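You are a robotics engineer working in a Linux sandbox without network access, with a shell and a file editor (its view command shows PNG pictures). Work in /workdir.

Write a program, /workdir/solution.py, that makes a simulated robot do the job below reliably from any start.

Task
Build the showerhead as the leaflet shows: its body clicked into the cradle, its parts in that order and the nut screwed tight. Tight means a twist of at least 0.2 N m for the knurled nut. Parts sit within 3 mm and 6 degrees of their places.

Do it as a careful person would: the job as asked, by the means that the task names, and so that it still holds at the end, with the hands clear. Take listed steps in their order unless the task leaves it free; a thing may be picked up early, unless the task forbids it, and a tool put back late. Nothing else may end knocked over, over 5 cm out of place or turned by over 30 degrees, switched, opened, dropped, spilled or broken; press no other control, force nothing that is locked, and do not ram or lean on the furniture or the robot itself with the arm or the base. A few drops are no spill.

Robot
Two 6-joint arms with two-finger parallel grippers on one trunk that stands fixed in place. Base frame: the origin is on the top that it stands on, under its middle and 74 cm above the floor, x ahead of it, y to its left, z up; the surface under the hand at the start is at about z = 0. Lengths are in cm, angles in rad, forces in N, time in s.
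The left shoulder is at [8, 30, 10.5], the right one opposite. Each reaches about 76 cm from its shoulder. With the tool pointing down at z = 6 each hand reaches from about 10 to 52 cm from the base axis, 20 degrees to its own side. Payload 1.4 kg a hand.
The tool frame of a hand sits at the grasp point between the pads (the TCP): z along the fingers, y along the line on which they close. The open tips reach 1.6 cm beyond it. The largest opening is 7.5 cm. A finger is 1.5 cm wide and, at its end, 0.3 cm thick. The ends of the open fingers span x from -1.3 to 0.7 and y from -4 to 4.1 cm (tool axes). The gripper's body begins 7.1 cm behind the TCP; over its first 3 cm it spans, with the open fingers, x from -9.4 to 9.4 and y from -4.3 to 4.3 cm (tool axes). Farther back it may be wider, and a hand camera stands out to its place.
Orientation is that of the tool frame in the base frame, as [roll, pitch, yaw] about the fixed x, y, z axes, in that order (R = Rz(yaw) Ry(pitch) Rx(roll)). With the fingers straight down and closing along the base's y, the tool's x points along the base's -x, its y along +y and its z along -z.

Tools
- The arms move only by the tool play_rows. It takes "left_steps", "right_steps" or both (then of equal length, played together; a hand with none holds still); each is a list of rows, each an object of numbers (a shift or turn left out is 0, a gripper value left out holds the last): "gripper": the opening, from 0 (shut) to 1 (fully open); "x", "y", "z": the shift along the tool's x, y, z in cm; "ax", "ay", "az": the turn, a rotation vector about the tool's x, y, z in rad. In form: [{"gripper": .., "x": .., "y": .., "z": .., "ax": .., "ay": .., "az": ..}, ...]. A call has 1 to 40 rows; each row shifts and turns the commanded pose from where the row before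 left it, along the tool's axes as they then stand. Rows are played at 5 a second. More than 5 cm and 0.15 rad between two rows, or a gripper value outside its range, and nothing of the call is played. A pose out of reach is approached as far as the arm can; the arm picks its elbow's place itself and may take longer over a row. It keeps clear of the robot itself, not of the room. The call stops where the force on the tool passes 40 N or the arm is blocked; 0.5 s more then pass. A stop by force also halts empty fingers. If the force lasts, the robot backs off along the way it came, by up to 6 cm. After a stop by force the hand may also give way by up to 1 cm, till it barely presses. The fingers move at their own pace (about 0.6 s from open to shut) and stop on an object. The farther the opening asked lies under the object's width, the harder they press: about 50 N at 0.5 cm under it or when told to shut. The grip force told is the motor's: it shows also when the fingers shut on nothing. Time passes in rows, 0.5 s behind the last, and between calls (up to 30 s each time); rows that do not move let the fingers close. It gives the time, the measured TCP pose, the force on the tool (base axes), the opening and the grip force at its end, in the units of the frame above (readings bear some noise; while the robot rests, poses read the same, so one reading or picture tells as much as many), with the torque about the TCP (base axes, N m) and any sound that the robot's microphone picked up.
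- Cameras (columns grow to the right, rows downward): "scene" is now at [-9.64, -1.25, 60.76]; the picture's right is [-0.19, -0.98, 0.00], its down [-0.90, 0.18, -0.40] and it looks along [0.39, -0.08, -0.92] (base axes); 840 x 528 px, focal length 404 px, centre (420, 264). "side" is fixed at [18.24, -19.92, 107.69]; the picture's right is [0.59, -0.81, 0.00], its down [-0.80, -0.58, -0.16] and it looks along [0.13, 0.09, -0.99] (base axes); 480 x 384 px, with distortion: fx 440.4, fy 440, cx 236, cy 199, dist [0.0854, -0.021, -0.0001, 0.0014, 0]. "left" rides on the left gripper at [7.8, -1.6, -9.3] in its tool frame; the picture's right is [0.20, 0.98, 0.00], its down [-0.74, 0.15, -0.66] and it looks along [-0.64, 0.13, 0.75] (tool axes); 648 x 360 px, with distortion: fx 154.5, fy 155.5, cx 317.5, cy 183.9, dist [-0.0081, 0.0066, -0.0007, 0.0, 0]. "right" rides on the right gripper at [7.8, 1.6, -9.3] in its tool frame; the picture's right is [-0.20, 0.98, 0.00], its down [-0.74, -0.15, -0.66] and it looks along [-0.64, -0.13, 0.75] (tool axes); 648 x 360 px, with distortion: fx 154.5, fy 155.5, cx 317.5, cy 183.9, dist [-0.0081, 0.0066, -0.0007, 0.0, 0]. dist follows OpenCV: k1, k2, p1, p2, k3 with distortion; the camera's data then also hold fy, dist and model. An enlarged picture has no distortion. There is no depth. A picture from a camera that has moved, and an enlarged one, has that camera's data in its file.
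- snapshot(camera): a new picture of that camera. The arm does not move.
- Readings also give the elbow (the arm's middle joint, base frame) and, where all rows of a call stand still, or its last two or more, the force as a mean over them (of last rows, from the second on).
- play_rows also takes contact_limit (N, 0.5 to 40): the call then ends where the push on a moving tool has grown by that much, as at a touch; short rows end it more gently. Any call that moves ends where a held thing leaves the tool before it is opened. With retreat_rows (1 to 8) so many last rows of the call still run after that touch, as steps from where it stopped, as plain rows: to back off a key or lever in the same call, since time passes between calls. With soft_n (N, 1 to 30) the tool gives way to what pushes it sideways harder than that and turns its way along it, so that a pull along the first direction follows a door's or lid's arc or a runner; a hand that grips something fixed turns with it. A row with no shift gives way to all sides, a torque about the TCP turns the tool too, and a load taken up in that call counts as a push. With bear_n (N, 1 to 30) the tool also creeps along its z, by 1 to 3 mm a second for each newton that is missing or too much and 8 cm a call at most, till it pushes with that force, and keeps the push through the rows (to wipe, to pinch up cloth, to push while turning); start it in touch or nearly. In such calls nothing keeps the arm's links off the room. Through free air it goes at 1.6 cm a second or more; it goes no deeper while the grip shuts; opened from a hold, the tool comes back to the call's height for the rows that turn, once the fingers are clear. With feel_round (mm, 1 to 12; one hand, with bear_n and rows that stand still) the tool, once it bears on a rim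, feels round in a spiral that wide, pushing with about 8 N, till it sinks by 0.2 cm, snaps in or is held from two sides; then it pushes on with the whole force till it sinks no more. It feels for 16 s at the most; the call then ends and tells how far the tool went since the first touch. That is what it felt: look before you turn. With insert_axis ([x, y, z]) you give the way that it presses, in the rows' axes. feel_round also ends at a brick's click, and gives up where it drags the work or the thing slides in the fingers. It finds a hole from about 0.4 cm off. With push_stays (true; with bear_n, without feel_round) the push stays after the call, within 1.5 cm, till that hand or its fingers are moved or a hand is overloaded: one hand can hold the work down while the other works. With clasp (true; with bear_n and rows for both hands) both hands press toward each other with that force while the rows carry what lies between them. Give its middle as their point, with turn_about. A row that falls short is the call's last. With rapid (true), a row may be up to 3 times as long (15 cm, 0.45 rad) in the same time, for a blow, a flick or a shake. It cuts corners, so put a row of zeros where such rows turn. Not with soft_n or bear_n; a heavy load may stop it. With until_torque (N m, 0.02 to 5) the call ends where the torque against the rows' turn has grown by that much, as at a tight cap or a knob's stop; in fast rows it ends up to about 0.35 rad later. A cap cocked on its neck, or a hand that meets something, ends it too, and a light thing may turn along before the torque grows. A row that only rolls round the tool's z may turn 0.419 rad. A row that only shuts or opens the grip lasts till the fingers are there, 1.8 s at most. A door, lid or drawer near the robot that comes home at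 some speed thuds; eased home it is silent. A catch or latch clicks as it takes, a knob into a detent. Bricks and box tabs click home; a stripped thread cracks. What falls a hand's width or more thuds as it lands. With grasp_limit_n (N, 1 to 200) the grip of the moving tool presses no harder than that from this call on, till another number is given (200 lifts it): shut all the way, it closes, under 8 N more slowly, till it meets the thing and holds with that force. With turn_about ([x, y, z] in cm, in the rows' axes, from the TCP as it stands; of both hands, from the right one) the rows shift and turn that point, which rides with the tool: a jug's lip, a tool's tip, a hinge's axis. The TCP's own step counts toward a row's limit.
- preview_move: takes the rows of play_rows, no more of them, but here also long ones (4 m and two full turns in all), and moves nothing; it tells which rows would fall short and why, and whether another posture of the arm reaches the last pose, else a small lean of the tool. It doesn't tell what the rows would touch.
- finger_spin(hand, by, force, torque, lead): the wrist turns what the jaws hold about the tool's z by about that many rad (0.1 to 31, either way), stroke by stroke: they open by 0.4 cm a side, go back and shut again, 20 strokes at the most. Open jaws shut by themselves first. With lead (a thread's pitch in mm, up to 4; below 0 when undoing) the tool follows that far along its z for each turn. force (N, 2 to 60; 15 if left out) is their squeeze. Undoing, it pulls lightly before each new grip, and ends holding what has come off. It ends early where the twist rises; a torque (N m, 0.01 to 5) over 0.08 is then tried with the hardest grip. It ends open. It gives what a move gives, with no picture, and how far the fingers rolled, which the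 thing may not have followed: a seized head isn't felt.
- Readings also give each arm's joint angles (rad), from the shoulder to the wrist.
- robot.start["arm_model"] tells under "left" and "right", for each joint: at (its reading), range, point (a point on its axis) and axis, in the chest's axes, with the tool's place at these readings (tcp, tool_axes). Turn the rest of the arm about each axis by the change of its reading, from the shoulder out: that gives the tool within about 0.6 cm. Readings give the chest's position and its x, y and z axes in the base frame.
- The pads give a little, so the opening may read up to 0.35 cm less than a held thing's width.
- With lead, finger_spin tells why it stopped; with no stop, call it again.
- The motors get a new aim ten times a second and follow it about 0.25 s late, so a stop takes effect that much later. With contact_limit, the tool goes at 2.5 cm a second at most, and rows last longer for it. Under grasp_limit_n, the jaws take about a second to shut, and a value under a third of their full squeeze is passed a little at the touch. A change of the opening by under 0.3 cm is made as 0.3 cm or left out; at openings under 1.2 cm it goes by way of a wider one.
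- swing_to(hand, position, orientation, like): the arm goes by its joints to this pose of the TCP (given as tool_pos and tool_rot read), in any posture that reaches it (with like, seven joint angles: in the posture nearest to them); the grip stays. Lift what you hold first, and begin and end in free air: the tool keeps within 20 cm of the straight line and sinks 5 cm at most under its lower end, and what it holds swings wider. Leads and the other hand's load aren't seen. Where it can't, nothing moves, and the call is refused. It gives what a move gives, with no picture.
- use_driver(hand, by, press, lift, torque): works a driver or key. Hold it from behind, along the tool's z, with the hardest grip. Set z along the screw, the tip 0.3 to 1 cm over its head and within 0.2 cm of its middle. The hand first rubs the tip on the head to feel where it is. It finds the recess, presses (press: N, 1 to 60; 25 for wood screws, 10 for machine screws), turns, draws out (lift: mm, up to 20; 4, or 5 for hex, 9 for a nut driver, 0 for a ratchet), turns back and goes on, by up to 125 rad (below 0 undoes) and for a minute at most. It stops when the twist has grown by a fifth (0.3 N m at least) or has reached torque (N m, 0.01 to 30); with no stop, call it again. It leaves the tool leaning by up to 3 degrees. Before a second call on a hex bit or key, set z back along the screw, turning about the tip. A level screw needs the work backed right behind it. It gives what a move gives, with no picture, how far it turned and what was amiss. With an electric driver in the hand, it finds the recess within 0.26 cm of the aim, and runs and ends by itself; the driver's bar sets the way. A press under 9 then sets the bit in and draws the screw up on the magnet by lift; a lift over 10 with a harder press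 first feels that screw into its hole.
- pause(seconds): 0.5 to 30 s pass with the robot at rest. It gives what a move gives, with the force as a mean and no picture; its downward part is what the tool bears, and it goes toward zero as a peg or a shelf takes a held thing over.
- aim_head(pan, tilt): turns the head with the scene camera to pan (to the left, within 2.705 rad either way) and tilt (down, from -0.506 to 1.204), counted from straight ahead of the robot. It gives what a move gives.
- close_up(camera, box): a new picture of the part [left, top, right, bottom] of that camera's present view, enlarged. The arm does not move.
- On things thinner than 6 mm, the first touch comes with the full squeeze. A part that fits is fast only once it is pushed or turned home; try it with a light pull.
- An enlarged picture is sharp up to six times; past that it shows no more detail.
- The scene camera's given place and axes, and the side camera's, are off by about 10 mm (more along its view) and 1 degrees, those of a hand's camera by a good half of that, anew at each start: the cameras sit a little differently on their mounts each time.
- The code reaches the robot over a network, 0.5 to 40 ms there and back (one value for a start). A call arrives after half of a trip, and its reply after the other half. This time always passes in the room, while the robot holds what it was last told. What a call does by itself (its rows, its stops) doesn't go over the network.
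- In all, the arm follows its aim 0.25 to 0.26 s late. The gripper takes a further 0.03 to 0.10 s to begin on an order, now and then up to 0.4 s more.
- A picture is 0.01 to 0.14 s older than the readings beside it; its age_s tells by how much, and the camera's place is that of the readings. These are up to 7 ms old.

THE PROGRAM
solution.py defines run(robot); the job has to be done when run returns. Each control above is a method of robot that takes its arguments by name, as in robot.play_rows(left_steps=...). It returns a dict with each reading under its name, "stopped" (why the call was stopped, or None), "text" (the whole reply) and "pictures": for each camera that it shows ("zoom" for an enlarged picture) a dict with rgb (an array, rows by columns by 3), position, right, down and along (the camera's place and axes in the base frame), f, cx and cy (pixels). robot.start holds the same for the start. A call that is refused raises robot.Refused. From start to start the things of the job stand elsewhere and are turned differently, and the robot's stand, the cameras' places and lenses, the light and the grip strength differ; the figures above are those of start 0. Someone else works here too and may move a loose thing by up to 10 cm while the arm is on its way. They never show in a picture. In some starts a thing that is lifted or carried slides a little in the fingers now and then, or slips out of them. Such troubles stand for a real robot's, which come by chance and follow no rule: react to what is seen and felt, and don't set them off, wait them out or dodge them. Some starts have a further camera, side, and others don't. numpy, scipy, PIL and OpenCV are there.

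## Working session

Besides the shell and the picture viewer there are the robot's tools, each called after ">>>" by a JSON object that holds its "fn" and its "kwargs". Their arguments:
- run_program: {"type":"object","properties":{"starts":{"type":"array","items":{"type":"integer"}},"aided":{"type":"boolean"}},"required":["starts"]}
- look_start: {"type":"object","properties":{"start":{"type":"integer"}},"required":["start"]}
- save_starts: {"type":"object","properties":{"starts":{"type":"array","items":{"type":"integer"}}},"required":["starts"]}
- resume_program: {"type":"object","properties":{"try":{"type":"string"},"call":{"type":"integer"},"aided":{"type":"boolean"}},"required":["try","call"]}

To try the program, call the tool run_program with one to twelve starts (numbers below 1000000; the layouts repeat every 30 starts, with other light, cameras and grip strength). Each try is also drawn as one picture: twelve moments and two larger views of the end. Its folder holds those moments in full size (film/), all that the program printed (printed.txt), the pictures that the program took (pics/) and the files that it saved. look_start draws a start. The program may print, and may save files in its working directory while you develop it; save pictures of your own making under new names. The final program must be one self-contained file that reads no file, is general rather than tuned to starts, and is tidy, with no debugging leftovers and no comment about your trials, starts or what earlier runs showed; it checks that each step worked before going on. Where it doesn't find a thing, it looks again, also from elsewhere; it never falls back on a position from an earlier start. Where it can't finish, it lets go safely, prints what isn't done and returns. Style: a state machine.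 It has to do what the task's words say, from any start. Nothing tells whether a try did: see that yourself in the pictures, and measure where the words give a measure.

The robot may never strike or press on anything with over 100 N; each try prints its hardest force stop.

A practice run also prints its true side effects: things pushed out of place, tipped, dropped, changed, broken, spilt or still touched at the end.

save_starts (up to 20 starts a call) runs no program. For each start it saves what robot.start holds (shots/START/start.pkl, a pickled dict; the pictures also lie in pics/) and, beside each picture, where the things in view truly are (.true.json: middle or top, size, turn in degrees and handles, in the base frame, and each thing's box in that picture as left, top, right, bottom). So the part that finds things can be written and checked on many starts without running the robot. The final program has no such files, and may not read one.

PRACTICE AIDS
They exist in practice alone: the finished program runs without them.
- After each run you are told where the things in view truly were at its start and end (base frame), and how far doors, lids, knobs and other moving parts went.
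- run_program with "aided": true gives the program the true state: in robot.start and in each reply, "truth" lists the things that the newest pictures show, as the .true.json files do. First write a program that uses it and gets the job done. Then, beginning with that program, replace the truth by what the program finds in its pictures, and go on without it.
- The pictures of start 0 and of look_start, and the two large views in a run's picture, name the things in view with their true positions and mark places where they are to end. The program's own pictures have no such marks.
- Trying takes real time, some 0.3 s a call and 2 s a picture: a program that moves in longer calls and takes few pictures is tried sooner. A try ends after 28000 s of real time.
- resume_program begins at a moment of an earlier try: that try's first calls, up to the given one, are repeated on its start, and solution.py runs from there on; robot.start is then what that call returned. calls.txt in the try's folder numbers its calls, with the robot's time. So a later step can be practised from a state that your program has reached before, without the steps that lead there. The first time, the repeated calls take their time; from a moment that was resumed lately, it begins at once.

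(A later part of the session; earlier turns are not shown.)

```bash
cd /workdir; cat src/50_room.py src/60_arm.py
```

```text
# ------------------------------------------------- obstacles and clearance

@dataclass
class Solid:
    """A convex obstacle, bounded by planes."""
    normals: np.ndarray
    offsets: np.ndarray

    def distance(self, points):
        return (self.normals @ points.T - self.offsets[:, None]).max(0)


@dataclass
class Balls:
    """An obstacle made of spheres (x, y, z, radius)."""
    balls: np.ndarray

    def distance(self, points):
        return (cdist(self.balls[:, :3], points) - self.balls[:, 3:]).min(0)


@dataclass
class Tube:
    """An upright, hollow wall."""
    frame: np.ndarray
    inner: float
    outer: float
    top: float

    def distance(self, points):
        x, y, z = apply(inv(self.frame), points).T
        radius = np.hypot(x, y)
        return np.max([self.inner - radius, radius - self.outer, z - self.top], 0)


def distance_to(solids, points):
    return np.min([each.distance(points.reshape(-1, 3)) for each in solids], 0).reshape(points.shape[:-1])


def gap_to(solids, balls):
    """The least gap between solids and each group of spheres."""
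    return (distance_to(solids, balls[..., :3]) - balls[..., 3]).min(-1)


def solid(T, normals, points):
    """The tightest solid with these face normals round points, all given in frame T."""
    normals = unit(np.asarray(normals, float)) @ T[:3, :3].T
    return Solid(normals, (apply(T, points) @ normals.T).max(0))


def block(T, lo, hi):
    return solid(T, np.r_[np.eye(3), -np.eye(3)[:2]], corners(lo, hi))


def placed(T, balls):
    """Spheres given in frame(s) T, in the outer frame."""
    centres = apply(T, balls[:, :3])
    return np.concatenate([centres, np.broadcast_to(balls[:, 3:], centres.shape[:-1] + (1,))], -1)


def balls_of(part):
    """Groups of spheres that fill a part."""
    if part is BODY:
        start, end, height, radius = part.HANDLE
        cup = np.r_[ring(part.radius - 1.2, 1.2), ring(part.radius - 1.2, part.RIM - 1.0)]
        return [np.c_[cup, [1.2] * len(cup)],
                np.linspace((start, 0, height, radius), (end - 1, 0, height, radius), 10)]
    radius = min(part.height, 1.0) / 2
    return [np.c_[ring(part.radius - radius, radius), [radius] * 12]]


def solids_of(thing, T):
    if thing is LEAFLET:
        prism = [(x, y, z) for x in (-thing.HALF, thing.HALF)
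                 for y, z in ((thing.FRONT, 0), thing.TOP, (thing.BACK, 0))]
        facing = np.cross((1, 0, 0), thing.face(0, 1) - thing.face(0, 0))
        return [solid(T, [facing, (1, 0, 0), (-1, 0, 0), (0, 1, 0), UP], prism)]
    if thing is CRADLE:
        pegs = [(x, y, z, 0.65) for x, y in corners([-thing.PEG] * 2, [thing.PEG] * 2)
                for z in (1.8, 2.6, thing.PEG_TOP - 0.6)]
        return [block(T, thing.LO, thing.HI), block(T, (-8.6, -1.3, 0), (21.7, 1.3, 0.8)),
                block(T, (14.3, -3, 0), (17.4, 3, thing.PEG_TOP)), Balls(placed(T, np.array(pegs)))]
    if thing is BODY:
        return [Tube(T, 4.42, thing.radius, thing.RIM), Tube(T, 4.15, thing.radius, 4.5),
                Tube(T, -9.0, 0.49, thing.TIP), Balls(placed(T, balls_of(thing)[1]))]
    return [Tube(T, -9.0, thing.radius, thing.height)]


def finger_balls():
    """Spheres along one tapering finger whose pad lies in the plane y = 0."""
    balls = []
    for depth in (0.1, 0.6, 1.2, 1.8, 2.4, 3.0, 3.6, 4.4, 5.6):
        radius = np.interp(depth, (0, 2, 3, 4, 6), (0.2, 0.56, 0.85, 1.25, 2.2)) / 2
        balls += [(x, radius, 1.6 - depth, radius)
                  for x in np.linspace(0.7 - radius, radius - 0.3 - depth, 2 + int(depth / 1.5))]
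    return np.array(balls)


FINGER = finger_balls()
GRIPPER = np.array([(x, y, -6.8, 2.2) for x in (-1.2, -4.6, -8.0) for y in (-3.8, 0, 3.8)]
                   + [(-4.4, 0, z, 3.5) for z in (-10.5, -14.5, -18.5)])
HAND_CAMERA = np.array([(8.7, -1.8, -10.5, 1.9), (4.0, -1.0, -11.0, 1.2)])
MAST = np.r_[np.linspace((2.5, 0, 0, 2.9), (-14.8, 0, 50, 2.9), 20), [(-13, 0, 59, 9)]]
BASE_PLATE = (-3.8, -10, 0), (3.8, 10, 1.0)
MAST_FOOT = np.linspace((-0.45, 0, 0, 5.4), (-0.45, 0, 5.2, 5.4), 3)
LEVERS = np.array([40, 35, 28, 22, 22, 10.0])  # cm of travel to the radian, joint by joint


def hand_balls(side, opening):
    """Groups of spheres that cover the hand, in the tool frame."""
    finger = FINGER + (0, opening / 2, 0, 0)
    return [finger, finger * (1, -1, 1, 1), GRIPPER, HAND_CAMERA * (1, side, 1, 1)]


def link_balls(shoulder, elbow, end, wrist):
    """Groups of spheres that cover the upper arm and the forearm."""
    upper = [(shoulder + share * (elbow - shoulder), 4.1) for share in np.linspace(0.1, 0.85, 6)]
    fore = [(elbow + share * (end - elbow), radius)
            for share, radius in zip(np.linspace(0, 1, 5), (5.5, 5.5, 4.5, 4.0, 4.0))] + [((end + wrist) / 2, 3.8)]
    return [np.stack([np.insert(centre, 3, radius, -1) for centre, radius in link], -2) for link in (upper, fore)]


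class Room:
    """Where things stand, and ways for an arm between them."""

    MARGIN, MAST_MARGIN = 2.0, 1.1

    def __init__(self, arms):
        self.arms = arms
        self.places = {}
        self.walls = []
        self.bench = np.zeros((0, 3))
        self.clutter = BODY.TIP  # how tall a loose thing can be, wherever it has been put

    def on_bench(self, points):
        """Whether points lie over a part of the bench that has been seen."""
        return cdist(points.reshape(-1, 3)[:, :2], self.bench[:, :2]).min(1).reshape(points.shape[:-1]) < 3

    def obstacles(self, arm, ignore=(), parked=False):
        """All solids but this arm's own; with parked, the other arm is taken to be out of the way."""
        solids = list(self.walls)
        for thing, T in self.places.items():
            if thing not in ignore:
                solids += solids_of(thing, T)
        for each in self.arms:
            solids.append(block(shift(*each.origin[:2]), *BASE_PLATE))
            if each is not arm:
                balls = each.base_ball if parked else np.concatenate([each.base_ball] + each.balls())
                solids.append(Balls(balls[balls[:, 3] > 0.5]))
        return solids

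    def clearance(self, arm, angles, opening, solids, load=(), clutter=0.0):
        """The least gap between the arm at each row of angles and all else. Gaps to the
        robot itself count threefold. The gap to the bench counts less where clutter is to be
        passed over; else the fingers may come down to it."""
        upper, fore = link_balls(*arm.chain(angles)[:4])
        hand = placed(arm.true_pose(angles), np.concatenate(hand_balls(arm.side, opening) + list(load)))
        balls = np.concatenate([hand, fore, upper[:, 2:]], 1)
        heights = (balls[..., 2] - balls[..., 3])[:, 0 if clutter else 2 * len(FINGER):]
        bench = heights.min(1) * self.MARGIN / (self.MARGIN + clutter)
        folded = norm(hand[:, ::2, None, :3] - upper[:, None, :, :3]) - hand[:, ::2, None, 3] - upper[:, None, :, 3]
        mast = gap_to([Balls(np.r_[MAST, MAST_FOOT])], balls) - self.MAST_MARGIN
        own = np.min([gap_to([Balls(arm.base_ball)], hand), mast, folded.min((1, 2))], 0)
        return np.min([gap_to(solids, balls), bench, 3 * own], 0)

    def route(self, arm, goal, load=()):
        """Joint angles of the corners of a clear way to goal."""
        return Router(self, arm, goal, load).way()


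class Router:
    """Finds a way between the obstacles in an arm's joint angles. A load is kept level and low."""

    def __init__(self, room, arm, goal, load):
        self.room, self.arm, self.load = room, arm, load
        self.ends, self.solids = np.array([arm.angles, goal]), room.obstacles(arm)
        self.end_gaps = self.gaps(self.ends)
        self.random = np.random.default_rng(0)

    def gaps(self, angles):
        return self.room.clearance(self.arm, angles, self.arm.opening, self.solids, self.load, self.room.clutter)

    def clear(self, angles):
        """Whether there is room at these angles; less is asked for near a cramped end."""
        away = cdist(angles * LEVERS, self.ends * LEVERS)
        needed = np.minimum((0.8 * self.end_gaps - 0.15 + 0.1 * away).min(1), self.room.MARGIN)
        spare = min(0.03, self.arm.room(self.ends).min() - 0.01)
        return (self.gaps(angles) >= needed) & (self.arm.room(angles) > spare)

    def advance(self, a, b):
        """The farthest clear angles on the straight way from a to b."""
        steps = np.linspace(a, b, 2 + int(norm((b - a) * LEVERS) / 1.5))
        return steps[max(np.cumprod(self.clear(steps)).sum() - 1, 0)]

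    def passable(self, a, b):
        return np.array_equal(self.advance(a, b), b)

    def scattered(self, wide, count):
        """Angles round the straight way."""
        spread = (0.5, 0.4, 0.4, 0.02, 0.015, 0.7) if self.load else (0.6, 0.5, 0.5, 0.5, 0.3, 0.8)
        noise = wide * self.random.normal(scale=spread, size=(count, 6)) * self.random.random((count, 1))
        noise[:, 3] -= noise[:, 1] + noise[:, 2]
        shares = np.clip(self.random.uniform(-0.2, 1.2, (count, 1)), 0, 1)
        nodes = self.ends[0] + shares * (self.ends[1] - self.ends[0]) + noise
        nodes = nodes[self.arm.room(nodes) > 0.03]
        return nodes[self.arm.forward(nodes)[:, 2, 3] < (28 if self.load else 60)]

    def cheapest(self, nodes, tries=300):
        """The cheapest way by some of these nodes, if any; links are tested only when wanted."""
        nodes, tested = np.r_[self.ends, nodes], set()
        toll = np.exp(self.arm.forward(nodes)[:, 2, 3] / 12) if self.load else np.ones(len(nodes))
        costs = (cdist(nodes * LEVERS, nodes * LEVERS) + 3) * (toll + toll[:, None])
        for _ in range(tries):
            _, onward = dijkstra(costs, indices=1, return_predecessors=True)
            if onward[0] < 0:
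                break
            way = [0]
            while way[-1] != 1:
                way.append(onward[way[-1]])
            for i, j in zip(way, way[1:]):
                if (i, j) not in tested and not self.passable(nodes[i], nodes[j]):
                    costs[i, j] = costs[j, i] = 0
                    break
                tested.add((i, j))
            else:
                return list(nodes[way[1:]])
        return None

    def explore(self):
        """A roundabout way, from two trees of ways that grow from the ends till they meet."""
        trees = [[[end]] for end in self.ends]
        for turn, target in enumerate(self.scattered(2.0, 5000)[:1200]):
            for tree in trees[::-1] if turn % 2 else trees:
                branch = tree[norm((np.array([way[-1] for way in tree]) - target) * LEVERS).argmin()]
                target = self.advance(branch[-1], target)
                tree.append(branch + [target])
            there, back = trees[0][-1], trees[1][-1]
            if np.array_equal(there[-1], back[-1]):
                way = there[1:] + back[-2::-1]
                halfway = (np.array(way) + ([there[0]] + way[:-1])) / 2
                return self.cheapest(np.r_[way[:-1], halfway], 1000) or way
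        raise Setback(f"the {self.arm.hand} arm finds no clear way")

    def way(self):
        if self.passable(*self.ends):
            return [self.ends[1]]
        above = [self.arm.true_inverse(shift(z=z) @ self.arm.true_pose(self.ends)) for z in (1.5, 3, 5, 8, 12)]
        nodes = np.concatenate(above + [self.scattered(0.7, 600)])
        nodes = nodes[self.arm.room(nodes) > 0.03]
        return self.cheapest(nodes[self.clear(nodes)][:100]) or self.explore()


# ------------------------------------------------------------- arm control

class Rig:
    """The robot, its two arms' state and whether it has heard a click."""

    def __init__(self, robot):
        self.robot = robot
        self.arms = [Arm(self, hand) for hand in ("left", "right")]
        self.clicked = False

    def call(self, name, **arguments):
        try:
            reply = getattr(self.robot, name)(**arguments)
        except self.robot.Refused as refusal:
            raise Setback(f"{name} was refused: {refusal}") from refusal
        self.clicked |= bool(re.search(r"^heard.*(snap|click)", reply["text"], re.MULTILINE))
        if "left_tool_pos" in reply:
            for arm in self.arms:
                arm.read(reply)
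        return reply


class Arm(Kinematics):
    """Moves one soft arm by aiming its joints past their friction."""

    STIFFNESS = np.array([80, 80, 80, 10, 10, 10.0])  # N m to the radian
    DROOP = np.array([0, 0.003, 0.003, 0, 0, 0])  # how far the joints rest past their aim
    FULL_OPENING = 7.5

    def __init__(self, rig, hand):
        super().__init__(hand, rig.robot.start)
        self.rig = rig
        self.base_ball = np.array([[*self.origin[:2], 3.0, 9.5]])
        self.command = self.read_pose(rig.robot.start)
        self.angles, self.slack = self.inverse(self.command), np.zeros(6)
        self.read(rig.robot.start)

    def read(self, reply):
        self.reply = reply
        self.opening, self.squeeze = reply[self.hand + "_gripper_width"], reply[self.hand + "_grip_force"]
        self.observe(self.read_pose(reply))

    def observe(self, nominal):
        angles = self.inverse(nominal)
        if np.isfinite(angles).all():
            self.slack = np.clip(self.slack - (angles - self.angles) / 0.003, -1, 1)
            self.angles = angles

    @property
    def pose(self):
        return self.true_pose(self.angles, self.slack)

    @property
    def aim(self):
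        return self.inverse(self.command) + self.DROOP

    @property
    def twist(self):
        """The torque about the vertical with which the nut or the like resists."""
        return self.reply[self.hand + "_wrist_torque"][2]

    def balls(self):
        """Groups of spheres that cover the arm as it stands."""
        return link_balls(*self.chain(self.angles)[:4]) + [
            placed(self.pose, group) for group in hand_balls(self.side, self.opening)]

    def friction(self, angles):
        """How far each joint's aim can be off before it moves."""
        _, elbow, end, *_ = self.chain(angles)
        overhang = norm((end + elbow / 2 - 1.5 * self.origin)[:2])
        return np.array([6, 6 + 0.4 * overhang, 16, 14.5, 15, 12.5]) * 1e-3

    def sync(self):
        """Makes the commanded pose the measured one."""
        reply, self.command = self.reply, self.read_pose(self.reply)
        self.rig.call("swing_to", hand=self.hand, position=reply[self.hand + "_tool_pos"],
                      orientation=reply[self.hand + "_tool_rot"], like=reply[self.hand + "_joint angles"])

    def play(self, aims, hold=2):
        """Aims the joints at each row of angles in turn."""
        rows, command = [], self.command
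        for aim in np.asarray(aims) - self.DROOP:
            if not self.room(aim) > -0.04:
                raise Setback(f"a pose is out of the {self.hand} arm's reach")
            step = unnudge(inv(command) @ self.forward(aim))
            count = 1 + int(max(norm(step[:3]) / 4.5, norm(step[3:]) / 0.135))
            for angles in np.linspace(self.inverse(command), aim, count + 1)[1:]:
                step = unnudge(inv(command) @ self.forward(angles))
                step = np.r_[step[:3].round(2), step[3:].round(4)]  # as fine as the robot takes them
                command = command @ nudge(step)
                rows.append((dict(zip(("x", "y", "z", "ax", "ay", "az"), step.tolist())), command))
        rows += [({}, command)] * hold
        for first in range(0, len(rows), 40):
            steps, commands = zip(*rows[first:first + 40])
            reply = self.rig.call("play_rows", **{self.hand + "_steps": list(steps)})
            self.command = commands[-1]
            if reply["stopped"] or "as far as the arm can" in reply["text"]:
                self.sync()
                raise Setback(reply["stopped"] or f"the {self.hand} arm fell short")

    def follow(self, path, hold=2):
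        """Takes the joints along a path, aiming ahead of it by their friction."""
        steps = np.diff(np.r_[[self.angles], path], axis=0)
        ways = np.clip(steps / (0.03 * abs(steps).max(1, keepdims=True) + 1e-9), -1, 1)
        self.play([angles + 0.9 * way * self.friction(angles) for angles, way in zip(path, ways)], hold)

    def travel(self, corners):
        """Goes from corner to corner, straight in the joints."""
        for goal in corners:
            distance = norm(self.forward(goal)[:3, 3] - self.forward(self.angles)[:3, 3])
            count = 1 + int(max(abs(goal - self.angles).max() / 0.1, distance / 3))
            self.follow(np.linspace(self.angles, goal, count + 1)[1:], hold=1)

    def line(self, T, step=0.8, turn_step=0.08):
        """Takes the tool straight to a pose."""
        start = self.pose
        way, turn = T[:3, 3] - start[:3, 3], rotvec(start[:3, :3].T @ T[:3, :3])
        count = 1 + int(max(norm(way) / step, norm(turn) / turn_step))
        self.follow(self.true_inverse(np.array([pose(start[:3, :3] @ rot(share * turn), start[:3, 3] + share * way)
                                                for share in np.linspace(0, 1, count + 1)[1:]])))

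    def rise(self, by):
        """Lifts the tool straight up. It leans only as far as the joints' ends make it."""
        start, across = self.pose, rz(self.angles[0])[:, 1]
        leans = np.array([rot(angle * across) @ start[:3, :3] for angle in sorted(np.linspace(-1, 1, 101), key=abs)])
        path = []
        for z in np.linspace(0, max(by, 0), 1 + int(np.ceil(max(by, 0) / 0.6)))[1:]:
            options = self.true_inverse(pose(leans, start[:3, 3] + z * UP))
            path += list(options[self.room(options) > min(0.03, self.room(self.angles))][:1])
        if path:
            self.follow(np.array(path))

    def offset(self, T):
        """The tool's shift and turn from a pose, and how the joints change them."""
        def error(angles):
            now = self.true_pose(angles, self.slack)
            return np.r_[now[:3, 3] - T[:3, 3], rotvec(now[:3, :3] @ T[:3, :3].T)]
        return jacobian(error, self.angles)

    def settle(self, T, tolerance=0.06, tries=9):
        """Nudges the joints until the tool rests on a pose."""
        extra = np.zeros((2, 6))  # what each joint has fallen short by, in either direction
        for _ in range(tries):
            error, J = self.offset(T)
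            turned = norm(error[3:]) > 0.022
            if norm(error[:3]) < tolerance and not turned:
                break
            wanted = -np.linalg.solve(J, error) * turned
            wanted[3:] *= abs(wanted[3:]) > 0.003
            wanted[:3] = -np.linalg.solve(J[:3, :3], error[:3] + J[:3, 3:] @ wanted[3:])
            wanted[:3] *= abs(wanted[:3]) * norm(J[:3, :3].T) > 0.45 * tolerance
            before, friction, way = self.angles, self.friction(self.angles), np.sign(wanted)
            which = (way > 0).astype(int), np.arange(6)
            idle = np.clip(self.aim - before, -friction / 2, friction / 2)
            self.play([before + np.where(way, wanted + way * (0.8 * friction + extra[which]), idle)])
            moved = (self.angles - before) * way
            short = abs(wanted) - moved
            extra[which] += np.where((moved < 0.0004) & (way != 0), np.maximum(short, 0.1 * friction), short)

    def bear(self, T, force):
        """Pushes straight down with about this force, at the place and turn of pose T."""
        T = shift(z=self.pose[2, 3] - T[2, 3]) @ T
        angles = self.true_inverse(T)
        give = -force / 100 * self.offset(T)[1][2] / self.STIFFNESS
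        aim = angles + give + 0.9 * np.clip(give / 0.003, -1, 1) * self.friction(angles)
        count = 1 + int(norm(self.forward(aim)[:3, 3] - self.command[:3, 3]) / 0.35)
        self.play(np.linspace(self.aim, aim, count + 1)[1:], hold=3)

    def relax(self):
        """Takes off whatever push or twist the arm is giving."""
        self.play([self.angles])

    def grip(self, opening, force=200):
        """Opens or shuts the fingers and waits till they stand."""
        rows = [{"gripper": float(np.clip(opening / self.FULL_OPENING, 0, 1))}, {}]
        self.rig.call("play_rows", **{self.hand + "_steps": rows}, grasp_limit_n=force)
        for _ in range(6):
            before = self.opening
            if abs(before - opening) < 0.1:
                break
            self.rig.call("pause", seconds=0.5)
            if abs(self.opening - before) < 0.08:
                break
```

```bash
cd /workdir; cat src/65_cameras.py src/70_survey.py
```

```text
# ----------------------------------------------------------------- cameras

@dataclass
class Sighting:
    """The cradle as one picture shows it."""
    state: tuple  # what the camera's pose follows from
    relative: np.ndarray  # the cradle's pose in the camera's frame
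    weight: np.ndarray  # turns its misfit into standard deviations

    @classmethod
    def of(cls, state, view, fit, unsteadiness):
        """unsteadiness is the part of the camera's shift and turn that no model explains."""
        relative = inv(view.camera) @ fit.pose
        _, J = jacobian(lambda x: unnudge(inv(relative) @ nudge(x) @ relative), np.zeros(6))
        doubt = np.linalg.inv(fit.information + 1e-3 * np.eye(6)) + J * np.repeat(unsteadiness, 3) ** 2 @ J.T
        return cls(state, relative, np.linalg.inv(np.linalg.cholesky(doubt)))

    def misfit(self, camera, cradle):
        return self.weight @ unnudge(inv(self.relative) @ inv(camera) @ cradle)


def adjust(misfits, prior, spread):
    """Robust least squares. misfits(x) has a row for each sighting; gives x and its covariance."""
    x = np.zeros(len(prior))
    for tolerance in (1e3, 30, 10, 5, 5, 5):
        errors, J = jacobian(lambda x: misfits(prior + x * spread), x, 1e-4)
        weights = 1 / (1 + (norm(errors) / tolerance) ** 2)
        errors, J = (errors * weights[:, None]).ravel(), (J * weights[:, None, None]).reshape(-1, len(x))
        covariance = np.linalg.inv(J.T @ J + np.eye(len(x)))
        x = x - covariance @ (J.T @ errors + x)
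    return prior + x * spread, covariance * np.outer(spread, spread)


def given_pose(picture):
    axes = np.stack([picture["right"], picture["down"], picture["along"]], 1)
    return pose(Rotation.from_matrix(axes).as_matrix(), picture["position"])


class Camera:
    """Takes enlarged pictures of places in the world."""

    MASK_MARGIN = 0.0

    def __init__(self, rig, name):
        picture = rig.robot.start["pictures"][name]
        self.rig, self.name = rig, name
        self.size = np.array(picture["rgb"].shape[1::-1])
        self.f, self.centre = picture["f"], np.array([picture["cx"], picture["cy"]])
        self.gains = white_balance(picture)

    def pixels(self, camera, points):
        local = apply(inv(camera), points)
        return self.centre + self.f * local[..., :2] / np.maximum(local[..., 2:], 1.0)

    def picture(self, box):
        return self.rig.call("close_up", camera=self.name, box=[int(edge) for edge in box])["pictures"]["zoom"]

    def look(self, points=None):
        """A view that takes in these points, or all there is; the robot's own parts are left out."""
        box = (0, 0, *self.size)
        if points is not None:
            pixels = self.pixels(self.pose, points)
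            low = np.clip(pixels.min(0) - 6, 0, self.size - 40)
            box = (*low, *np.clip(pixels.max(0) + 6, low + 40, self.size))
        picture = self.picture(box)
        self.note(given_pose(picture))
        view = View(picture, self.pose, self.gains)
        for balls in [MAST, MAST_FOOT] + [group for arm in self.rig.arms for group in arm.balls()]:
            view.hide(balls, self.MASK_MARGIN)
        return view

    def look_round(self, T, radius, height):
        return self.look(apply(shift(*T[:3, 3]), np.r_[ring(radius), ring(radius, height)]))

    def sight_cradle(self, guess, doubt):
        """Finds the cradle's board within doubt (cm) of a guess."""
        view = self.look(apply(guess, corners(CRADLE.LO - (doubt + 1, doubt + 1, 0), CRADLE.HI + doubt + 1)))
        _, T = view.spot(CRADLE, guess[:2, 3], doubt, heading(guess) + np.linspace(-0.03, 0.03, 9) * doubt, count=1)[0]
        return view, view.fit(CRADLE, T, [2, 2, 2, 0.1, 0.1, 0.1], 2.2)


class Head(Camera):
    """The scene camera."""

    MASK_MARGIN = 0.3
    PIVOT = np.array([-14.0, 0.0, 61.0])

    def __init__(self, rig):
        super().__init__(rig, "scene")
        self.given, self.seat = given_pose(rig.robot.start["pictures"]["scene"]), np.zeros(6)

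    @property
    def pose(self):
        return self.given @ nudge(self.seat)

    def note(self, given):
        self.given = given

    def turn(self, pan, tilt):
        self.rig.call("aim_head", pan=float(np.clip(pan, -2.7, 2.7)), tilt=float(np.clip(tilt, -0.5, 1.2)))
        return self.look()

    def face(self, point, pan=0.0, tilt=0.0):
        x, y, z = point - self.PIVOT
        return self.turn(np.arctan2(y, x) + pan, np.arctan2(-z, np.hypot(x, y)) + tilt)

    def calibrate(self, cradle):
        """Learns how the camera sits from views of the cradle, and gives the cradle's pose."""
        sightings = []
        for pan, tilt in ((0, 0), (0.8, 0), (-0.8, 0), (0.4, -0.25), (-0.4, -0.25)):
            self.face(apply(cradle, (CRADLE.MIDDLE, 0, 0)), pan, tilt)
            view, fit = self.sight_cradle(cradle, 4.0)
            if fit.share > 0.5:
                sightings.append(Sighting.of((self.given,), view, fit, (0.03, 0.0007)))
        if len(sightings) < 3:
            raise Setback("the head camera does not see the cradle well")
        x, _ = adjust(lambda x: np.array([s.misfit(s.state[0] @ nudge(x[:6]), flat(*x[6:])) for s in sightings]),
                      np.r_[np.zeros(6), cradle[:2, 3], heading(cradle)],
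                      np.array([0.8, 0.8, 1.5, 0.02, 0.02, 0.02, 10, 10, 1]))
        self.seat = x[:6]
        return flat(*x[6:])


class HandCamera(Camera):
    """The camera on a gripper. Its views of the cradle teach the arm's true model."""

    MASK_MARGIN = 0.12
    UNSTEADINESS = (0.035, 0.001)

    def __init__(self, rig, arm):
        super().__init__(rig, arm.hand)
        self.arm, self.sightings = arm, []
        self.covariance = np.diag(arm.SPREAD ** 2)
        rig.call("pause", seconds=1.5)
        self.mount = inv(arm.read_pose(arm.reply)) @ given_pose(self.picture((0, 0, *self.size)))

    def pose_at(self, angles, slack, errors):
        return self.arm.true_pose(angles, slack, errors) @ self.mount @ nudge(errors[self.arm.SEAT])

    @property
    def pose(self):
        return self.pose_at(self.arm.angles, self.arm.slack, self.arm.errors)

    def note(self, given):
        self.arm.observe(given @ inv(self.mount))

    def learn(self, view, fit, cradle):
        arm = self.arm
        self.sightings.append(Sighting.of((arm.angles, arm.slack), view, fit, self.UNSTEADINESS))
        angles, slack = map(np.array, zip(*(s.state for s in self.sightings)))
        arm.errors, self.covariance = adjust(
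            lambda errors: np.array([s.misfit(camera, cradle) for s, camera
                                     in zip(self.sightings, self.pose_at(angles, slack, errors))]),
            arm.PRIOR, arm.SPREAD)

    def cradle_here(self, cradle, hidden):
        """The cradle's pose as the arm's model has it just here; hidden are spheres in the way."""
        view = self.look(apply(cradle, corners(CRADLE.LO - 1, CRADLE.HI + 1)))
        for balls in hidden:
            view.hide(balls, 0.2)
        fit = view.fit(CRADLE, cradle, [0.1, 0.1, 0.1, 0.003, 0.003, 0.003], 0.5, cradle @ shift(z=8))
        return fit.pose if fit.share > 0.4 else cradle

    def lookouts(self, points, count=4000):
        """Joint angles from which all these points show, clear of the fingers."""
        arm, random, middle = self.arm, np.random.default_rng(1), points.mean(0)
        places = middle + random.uniform((-14, -14, 10), (14, 14, 20), (count, 3))
        yaw, tilt, roll = random.uniform((-1.7, -0.4, -0.45), (1.7, 0.7, 0.45), (count, 3)).T
        bearing = np.arctan2(*(middle - arm.origin)[1::-1])
        angles = arm.true_inverse(pose(rz(bearing) @ ry(-tilt) @ rx(roll) @ rz(yaw) @ DOWN, places))
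        angles = angles[arm.room(angles) > 0.12]
        cameras = self.pose_at(angles, 0.0, arm.errors)
        pixels = self.pixels(cameras, points) / self.size
        framed = ((pixels > (0.12, 0.06)) & (pixels < (0.88, 0.66))).all((1, 2))
        return angles[framed & (norm(cameras[:, :3, 3] - middle) < 30)]

    def most_telling(self, lookouts):
        """The index of the lookout whose view would teach most."""
        errors = self.arm.errors
        here = inv(self.pose_at(lookouts, 0.0, errors))
        _, J = jacobian(lambda x: unnudge(here @ self.pose_at(lookouts, 0.0, x)), errors)
        J = J / np.repeat(self.UNSTEADINESS, 3)[:, None] / 2
        return np.linalg.slogdet(np.eye(6) + J @ self.covariance @ J.swapaxes(1, 2))[1].argmax()


# ---------------------------------------------------------- finding things

def cloud(T, points):
    """Points in frame T as spheres without size."""
    return np.c_[apply(T, points), np.zeros(len(points))]


class Survey:
    """Finds the cradle, the leaflet, the wall and the loose parts."""

    PATCH = 16.0
    MESH = 0.06  # the strainer's face is marked more than this, the filter's less

    def __init__(self, rig, room):
        self.rig, self.room, self.head = rig, room, Head(rig)
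        self.cells = self.unseen = np.zeros((0, 3))
        self.fallen = None  # a part that has slipped out of the fingers

    def panorama(self):
        return [self.head.turn(pan, 1.1) for pan in (0, -1.2, 1.2)]

    def best_in(self, views, thing, reach, yaws):
        score, T = max((view.spot(thing, (30, 0), reach, yaws, count=1)[0] for view in views), key=lambda m: m[0])
        if score < 0.4:
            raise Setback(f"the {thing.name} is not in sight")
        return T

    def find_cradle(self):
        cradle = self.head.calibrate(self.best_in(self.panorama(), CRADLE, 40, np.arange(24) * PI / 24))
        self.head.face(apply(cradle, (CRADLE.MIDDLE, 0, 0)))
        view = self.head.look(apply(cradle, corners(CRADLE.LO - 2, CRADLE.HI + 4)))

        def pegs(T):
            spots = [np.c_[annulus(0, 1.1) + (CRADLE.PEG, y), np.full(len(annulus(0, 1.1)), 2.6)]
                     for y in (-CRADLE.PEG, CRADLE.PEG)]
            grey = view.sample(view.rgb, view.project(apply(T, np.array(spots)))).mean(-1)
            return (grey.std(1) / grey.mean(1)).min()

        self.room.places[CRADLE] = max(cradle, cradle @ flat(2 * CRADLE.MIDDLE, 0, PI), key=pegs)

    def find_leaflet(self):
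        """Finds the leaflet's stand, and the wall where the bench ends behind it."""
        views, cradle = self.panorama(), self.room.places[CRADLE]
        stand = self.best_in(views, LEAFLET, 55, np.arange(72) * PI / 36)
        self.head.face(stand[:3, 3])
        view = self.head.look(apply(stand, corners((-25, -14, 0), (25, 0, 13))))
        stand = self.room.places[LEAFLET] = view.fit(LEAFLET, stand, [1.5, 1.5, 0, 0, 0, 0.08], 2.0).pose
        behind = cradle if apply(inv(cradle), stand[:3, 3])[1] > 0 else cradle @ flat(0, 0, PI)
        back = apply(inv(behind) @ stand, [(-21, LEAFLET.BACK, 0), (21, LEAFLET.BACK, 0)])[:, 1].max()
        strips = np.stack(np.meshgrid(np.arange(-60, 60.0), back + np.arange(0, 10, 0.5), [0]), -1)[:, :, 0]
        bench = np.max([view.tinted(apply(behind, strips), "bench") for view in views], 0).mean(1)
        wall = back + 0.5 * (bench > 0.5 * bench[0]).sum()
        self.room.walls = [solid(behind, [(0, -1, 0)], [(0, wall, 0)])]
        cells = np.insert(patch(-25, 90, -75, 75, 4.0), 2, 0, 1)
        within = cdist(cells, [arm.origin for arm in self.rig.arms]).min(1) < 80
        self.cells = cells[within & (self.room.walls[0].distance(cells) > 0)
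                           & (solids_of(LEAFLET, stand)[0].distance(cells) > 0)]
        green = np.max([view.tinted(self.cells[:, None] + ring(1.0), "bench").min(1) for view in views], 0) > 0.5
        inside = Delaunay(self.cells[green, :2]).find_simplex(self.cells[:, None, :2] + ring(4.0)[:, :2]) >= 0
        self.cells, self.room.bench = self.cells[inside.any(1)], self.cells[inside.all(1)]

    def mask(self, view, sought):
        """Leaves out the fixtures and the known parts other than the one that is sought."""
        view.hide(cloud(self.room.places[LEAFLET], [LEAFLET.face(x, z) for x in (-21, 21) for z in (0, 26.5)]))
        for arm in self.rig.arms:
            view.hide(cloud(shift(*arm.origin[:2]), corners(*BASE_PLATE)), 0.3)
            view.hide(np.array([[*arm.origin[:2], z, 4.0] for z in (3, 11)]))
        for part in set(STEPS) & set(self.room.places) - {sought}:
            for balls in balls_of(part):
                view.hide(placed(self.room.places[part], balls))
        return view

    def lookouts(self, camera, points):
        """Postures with room to spare from which a hand camera sees these points."""
        arm, angles = camera.arm, camera.lookouts(points)
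        if not len(angles):
            return angles
        gaps = self.room.clearance(arm, angles, arm.FULL_OPENING, self.room.obstacles(arm), clutter=BODY.TIP)
        return angles[gaps > self.room.MARGIN]

    def reach(self, arm, angles):
        """Whether the arm got to a posture."""
        try:
            arm.travel(self.room.route(arm, angles))
        except Setback:
            return False
        return True

    def calibrate(self, camera):
        """Whether an arm's errors could be learnt from its camera's views of the cradle."""
        cradle, misses = self.room.places[CRADLE], 0
        lookouts = self.lookouts(camera, apply(cradle, corners(CRADLE.LO, CRADLE.HI)))
        while len(lookouts) and len(camera.sightings) < 9 and misses < 7:
            best = camera.most_telling(lookouts)
            if self.reach(camera.arm, lookouts[best]):
                self.rig.call("pause", seconds=0.5)
                view, fit = camera.sight_cradle(cradle, 5.0 if len(camera.sightings) < 3 else 2.0)
                if fit.share > 0.55:
                    camera.learn(view, fit, cradle)
                else:
                    misses += 1
            else:
                misses += 2
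            lookouts = np.delete(lookouts, best, 0)
        self.park(camera.arm)
        return len(camera.sightings) >= 5

    def ground(self, part):
        """The tint of what a part may lie on."""
        return "ground" if part is self.fallen else "bench"

    def examine(self, camera, part, guess):
        """A close look at what may be a part: how sure it is, and the part's pose."""
        view = self.mask(camera.look_round(guess, part.radius + 2.5, part.height), part)
        score, T = view.spot(part, guess[:2, 3], 1.5, z=guess[2, 3], count=1, ground=self.ground(part))[0]
        T = T @ flat(0, 0, heading(guess))
        fit = (view.fit_aslant(part, [guess, T]) if part is self.fallen
               else view.fit(part, T, [0.5, 0.5, 0.15, 0.005, 0.005, 0], 0.7))
        T = fit.pose
        if part in (STRAINER, FILTER) and (view.marks(T) > self.MESH) != (part is STRAINER):
            score = 0.0
        return np.sqrt(score) * fit.share, T

    def aim_handle(self, camera, T, span):
        """The body's pose with its handle's direction found within span of the guess."""
        ends = ring(21.0, 2.0, 60)[abs(wrap(np.arange(60) * PI / 30)) < span + 0.2]
        view = camera.look(apply(T, np.r_[ring(BODY.radius), ends]))
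        turn, score = view.handle_yaw(T, np.arange(-span, span, 0.01))
        return score, T @ flat(0, 0, turn)

    def scan(self, camera, parts, centre, reach):
        """Looks for parts near a place, notes those it finds and gives the view."""
        view = camera.look_round(shift(*centre[:2]), 1.4 * reach + 5, 5.0)
        for part in parts:
            z = 1.0 if part is self.fallen else 0.0
            for score, guess in self.mask(view, part).spot(part, centre, reach, z=z, ground=self.ground(part)):
                if score > 0.2:
                    sureness, T = self.examine(camera, part, guess)
                    if sureness > 0.55 and part is BODY:
                        sureness, T = self.aim_handle(camera, T, PI)
                        sureness += 0.2
                    if sureness > 0.55:
                        self.room.places[part] = T
                        break
        return view

    def missing(self, parts):
        return [part for part in parts if part not in self.room.places]

    def sweep(self, parts):
        """Scans patch after patch of the bench that has not been seen yet."""
        left = self.unseen
        while len(left) and self.missing(parts):
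            near = abs(left[:, None, :2] - left[None, :, :2]).max(-1) <= self.PATCH
            best = (near.sum(1) / (30 + norm(left - self.room.places[CRADLE][:3, 3]))).argmax()
            self.head.face(left[best])
            view = self.scan(self.head, self.missing(parts), left[best], self.PATCH + 2)
            around = view.project(self.unseen[:, None] + ring(4.0, count=6))
            seen = ((view.sample(view.open, around) > 0.5).all(1)
                    & (abs(self.unseen - left[best]).max(1) <= self.PATCH))
            self.unseen, left = self.unseen[~seen], left[~near[best]]

    def search(self, parts):
        """Finds parts anywhere, with the arms moved aside this way and that."""
        self.unseen = self.cells
        for attempt in range(4):
            if not self.missing(parts) or not len(self.unseen):
                break
            if attempt:
                for arm in self.rig.arms:
                    self.stand_aside(arm, self.unseen)
            self.sweep(parts)

    def relocate(self, camera, part, last):
        """Whether a part shows at or near its last place."""
        self.room.places.pop(part, None)
        self.scan(camera, [part], last[:3, 3], 12.0)
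        return part in self.room.places

    def peer(self, camera, part, near):
        """Looks for a part with a hand camera, first where the head could not see."""
        hidden = cdist(self.cells, np.r_[self.unseen, [near]]).min(1) < 3
        cells = self.cells[(norm(self.cells - near) * np.where(hidden, 0.3, 1)).argsort()]
        for _ in range(12):
            if part in self.room.places or not len(cells):
                break
            lookouts = self.lookouts(camera, cells[0] + ring(8.0))
            ways = norm((lookouts - camera.arm.angles) * LEVERS)
            if len(lookouts) and self.reach(camera.arm, lookouts[ways.argmin()]):
                self.scan(camera, [part], cells[0], 12.0)
            cells = cells[norm(cells - cells[0]) > 11]
        self.park(camera.arm)

    def locate(self, part, hand_cameras):
        """Whether a loose part is found, near its last place or anywhere. If the last place
        is hidden from the head, it is kept for the hand camera to check."""
        last = self.room.places.get(part)
        if last is not None:
            view = self.mask(self.head.face(last[:3, 3]), part)
            around = np.r_[ring(part.radius + 1), ring(part.radius + 1, part.height)]
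            hidden = view.sample(view.open, view.project(apply(last, around))).min() < 0.5
            if not self.relocate(self.head, part, last) and hidden:
                self.room.places[part] = last
        self.search([part])
        for camera in hand_cameras:
            if part not in self.room.places:
                self.peer(camera, part, (self.room.places[CRADLE] if last is None else last)[:3, 3])
        return part in self.room.places

    def stand_aside(self, arm, points):
        """Parks an arm where it hides and overhangs as few of these points as it can."""
        postures = np.array([(swivel, lift, elbow, min(-0.2, -0.3 - lift - elbow), 0, 0)
                             for swivel in np.linspace(-2.4, 2.4, 25)
                             for lift in (-0.7, -0.35, 0, 0.3) for elbow in (-0.5, -0.15, 0.2, 0.5)])
        gaps = self.room.clearance(arm, postures, arm.FULL_OPENING, self.room.obstacles(arm), clutter=BODY.TIP)
        compact = norm((arm.forward(postures)[:, :3, 3] - arm.origin)[:, :2]) < 38
        postures = postures[compact & (arm.room(postures) > 0.1) & (gaps > self.room.MARGIN + 0.5)]
        if not len(postures) or not len(points):
            return
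        balls = np.concatenate(link_balls(*arm.chain(postures)[:4]) + [
            placed(arm.forward(postures), np.r_[GRIPPER, [(0, 0, -2, 4)]])], 1)
        eye = self.head.pose[:3, 3]
        growth = eye[2] / np.maximum(eye[2] - balls[..., 2:3], 5)
        shadows = (balls - np.r_[eye, 0]) * growth + np.r_[eye, 0]
        costs = np.array([(cdist(shadow[:, :2], points[:, :2]) < shadow[:, 3:] + 3).any(0).mean()
                          + 0.5 * (cdist(above[:, :2], points[:, :2]) < above[:, 3:] + 8).any(0).mean()
                          for shadow, above in zip(shadows, balls)])
        costs += 0.0003 * norm((postures - arm.angles) * LEVERS)
        for posture in postures[costs.argsort()[:3]]:
            if self.reach(arm, posture):
                break

    def park(self, arm):
        """Takes an arm away from the work."""
        cradle = self.room.places[CRADLE][:3, 3]
        work = self.cells[(norm(self.cells - cradle) < 30) | (abs(self.cells[:, 1]) < 20) & (self.cells[:, 0] < 35)]
        loose = [T[:3, 3] + ring(5.0) for thing, T in self.room.places.items() if thing in STEPS]
        self.stand_aside(arm, np.concatenate([work] + loose))
```

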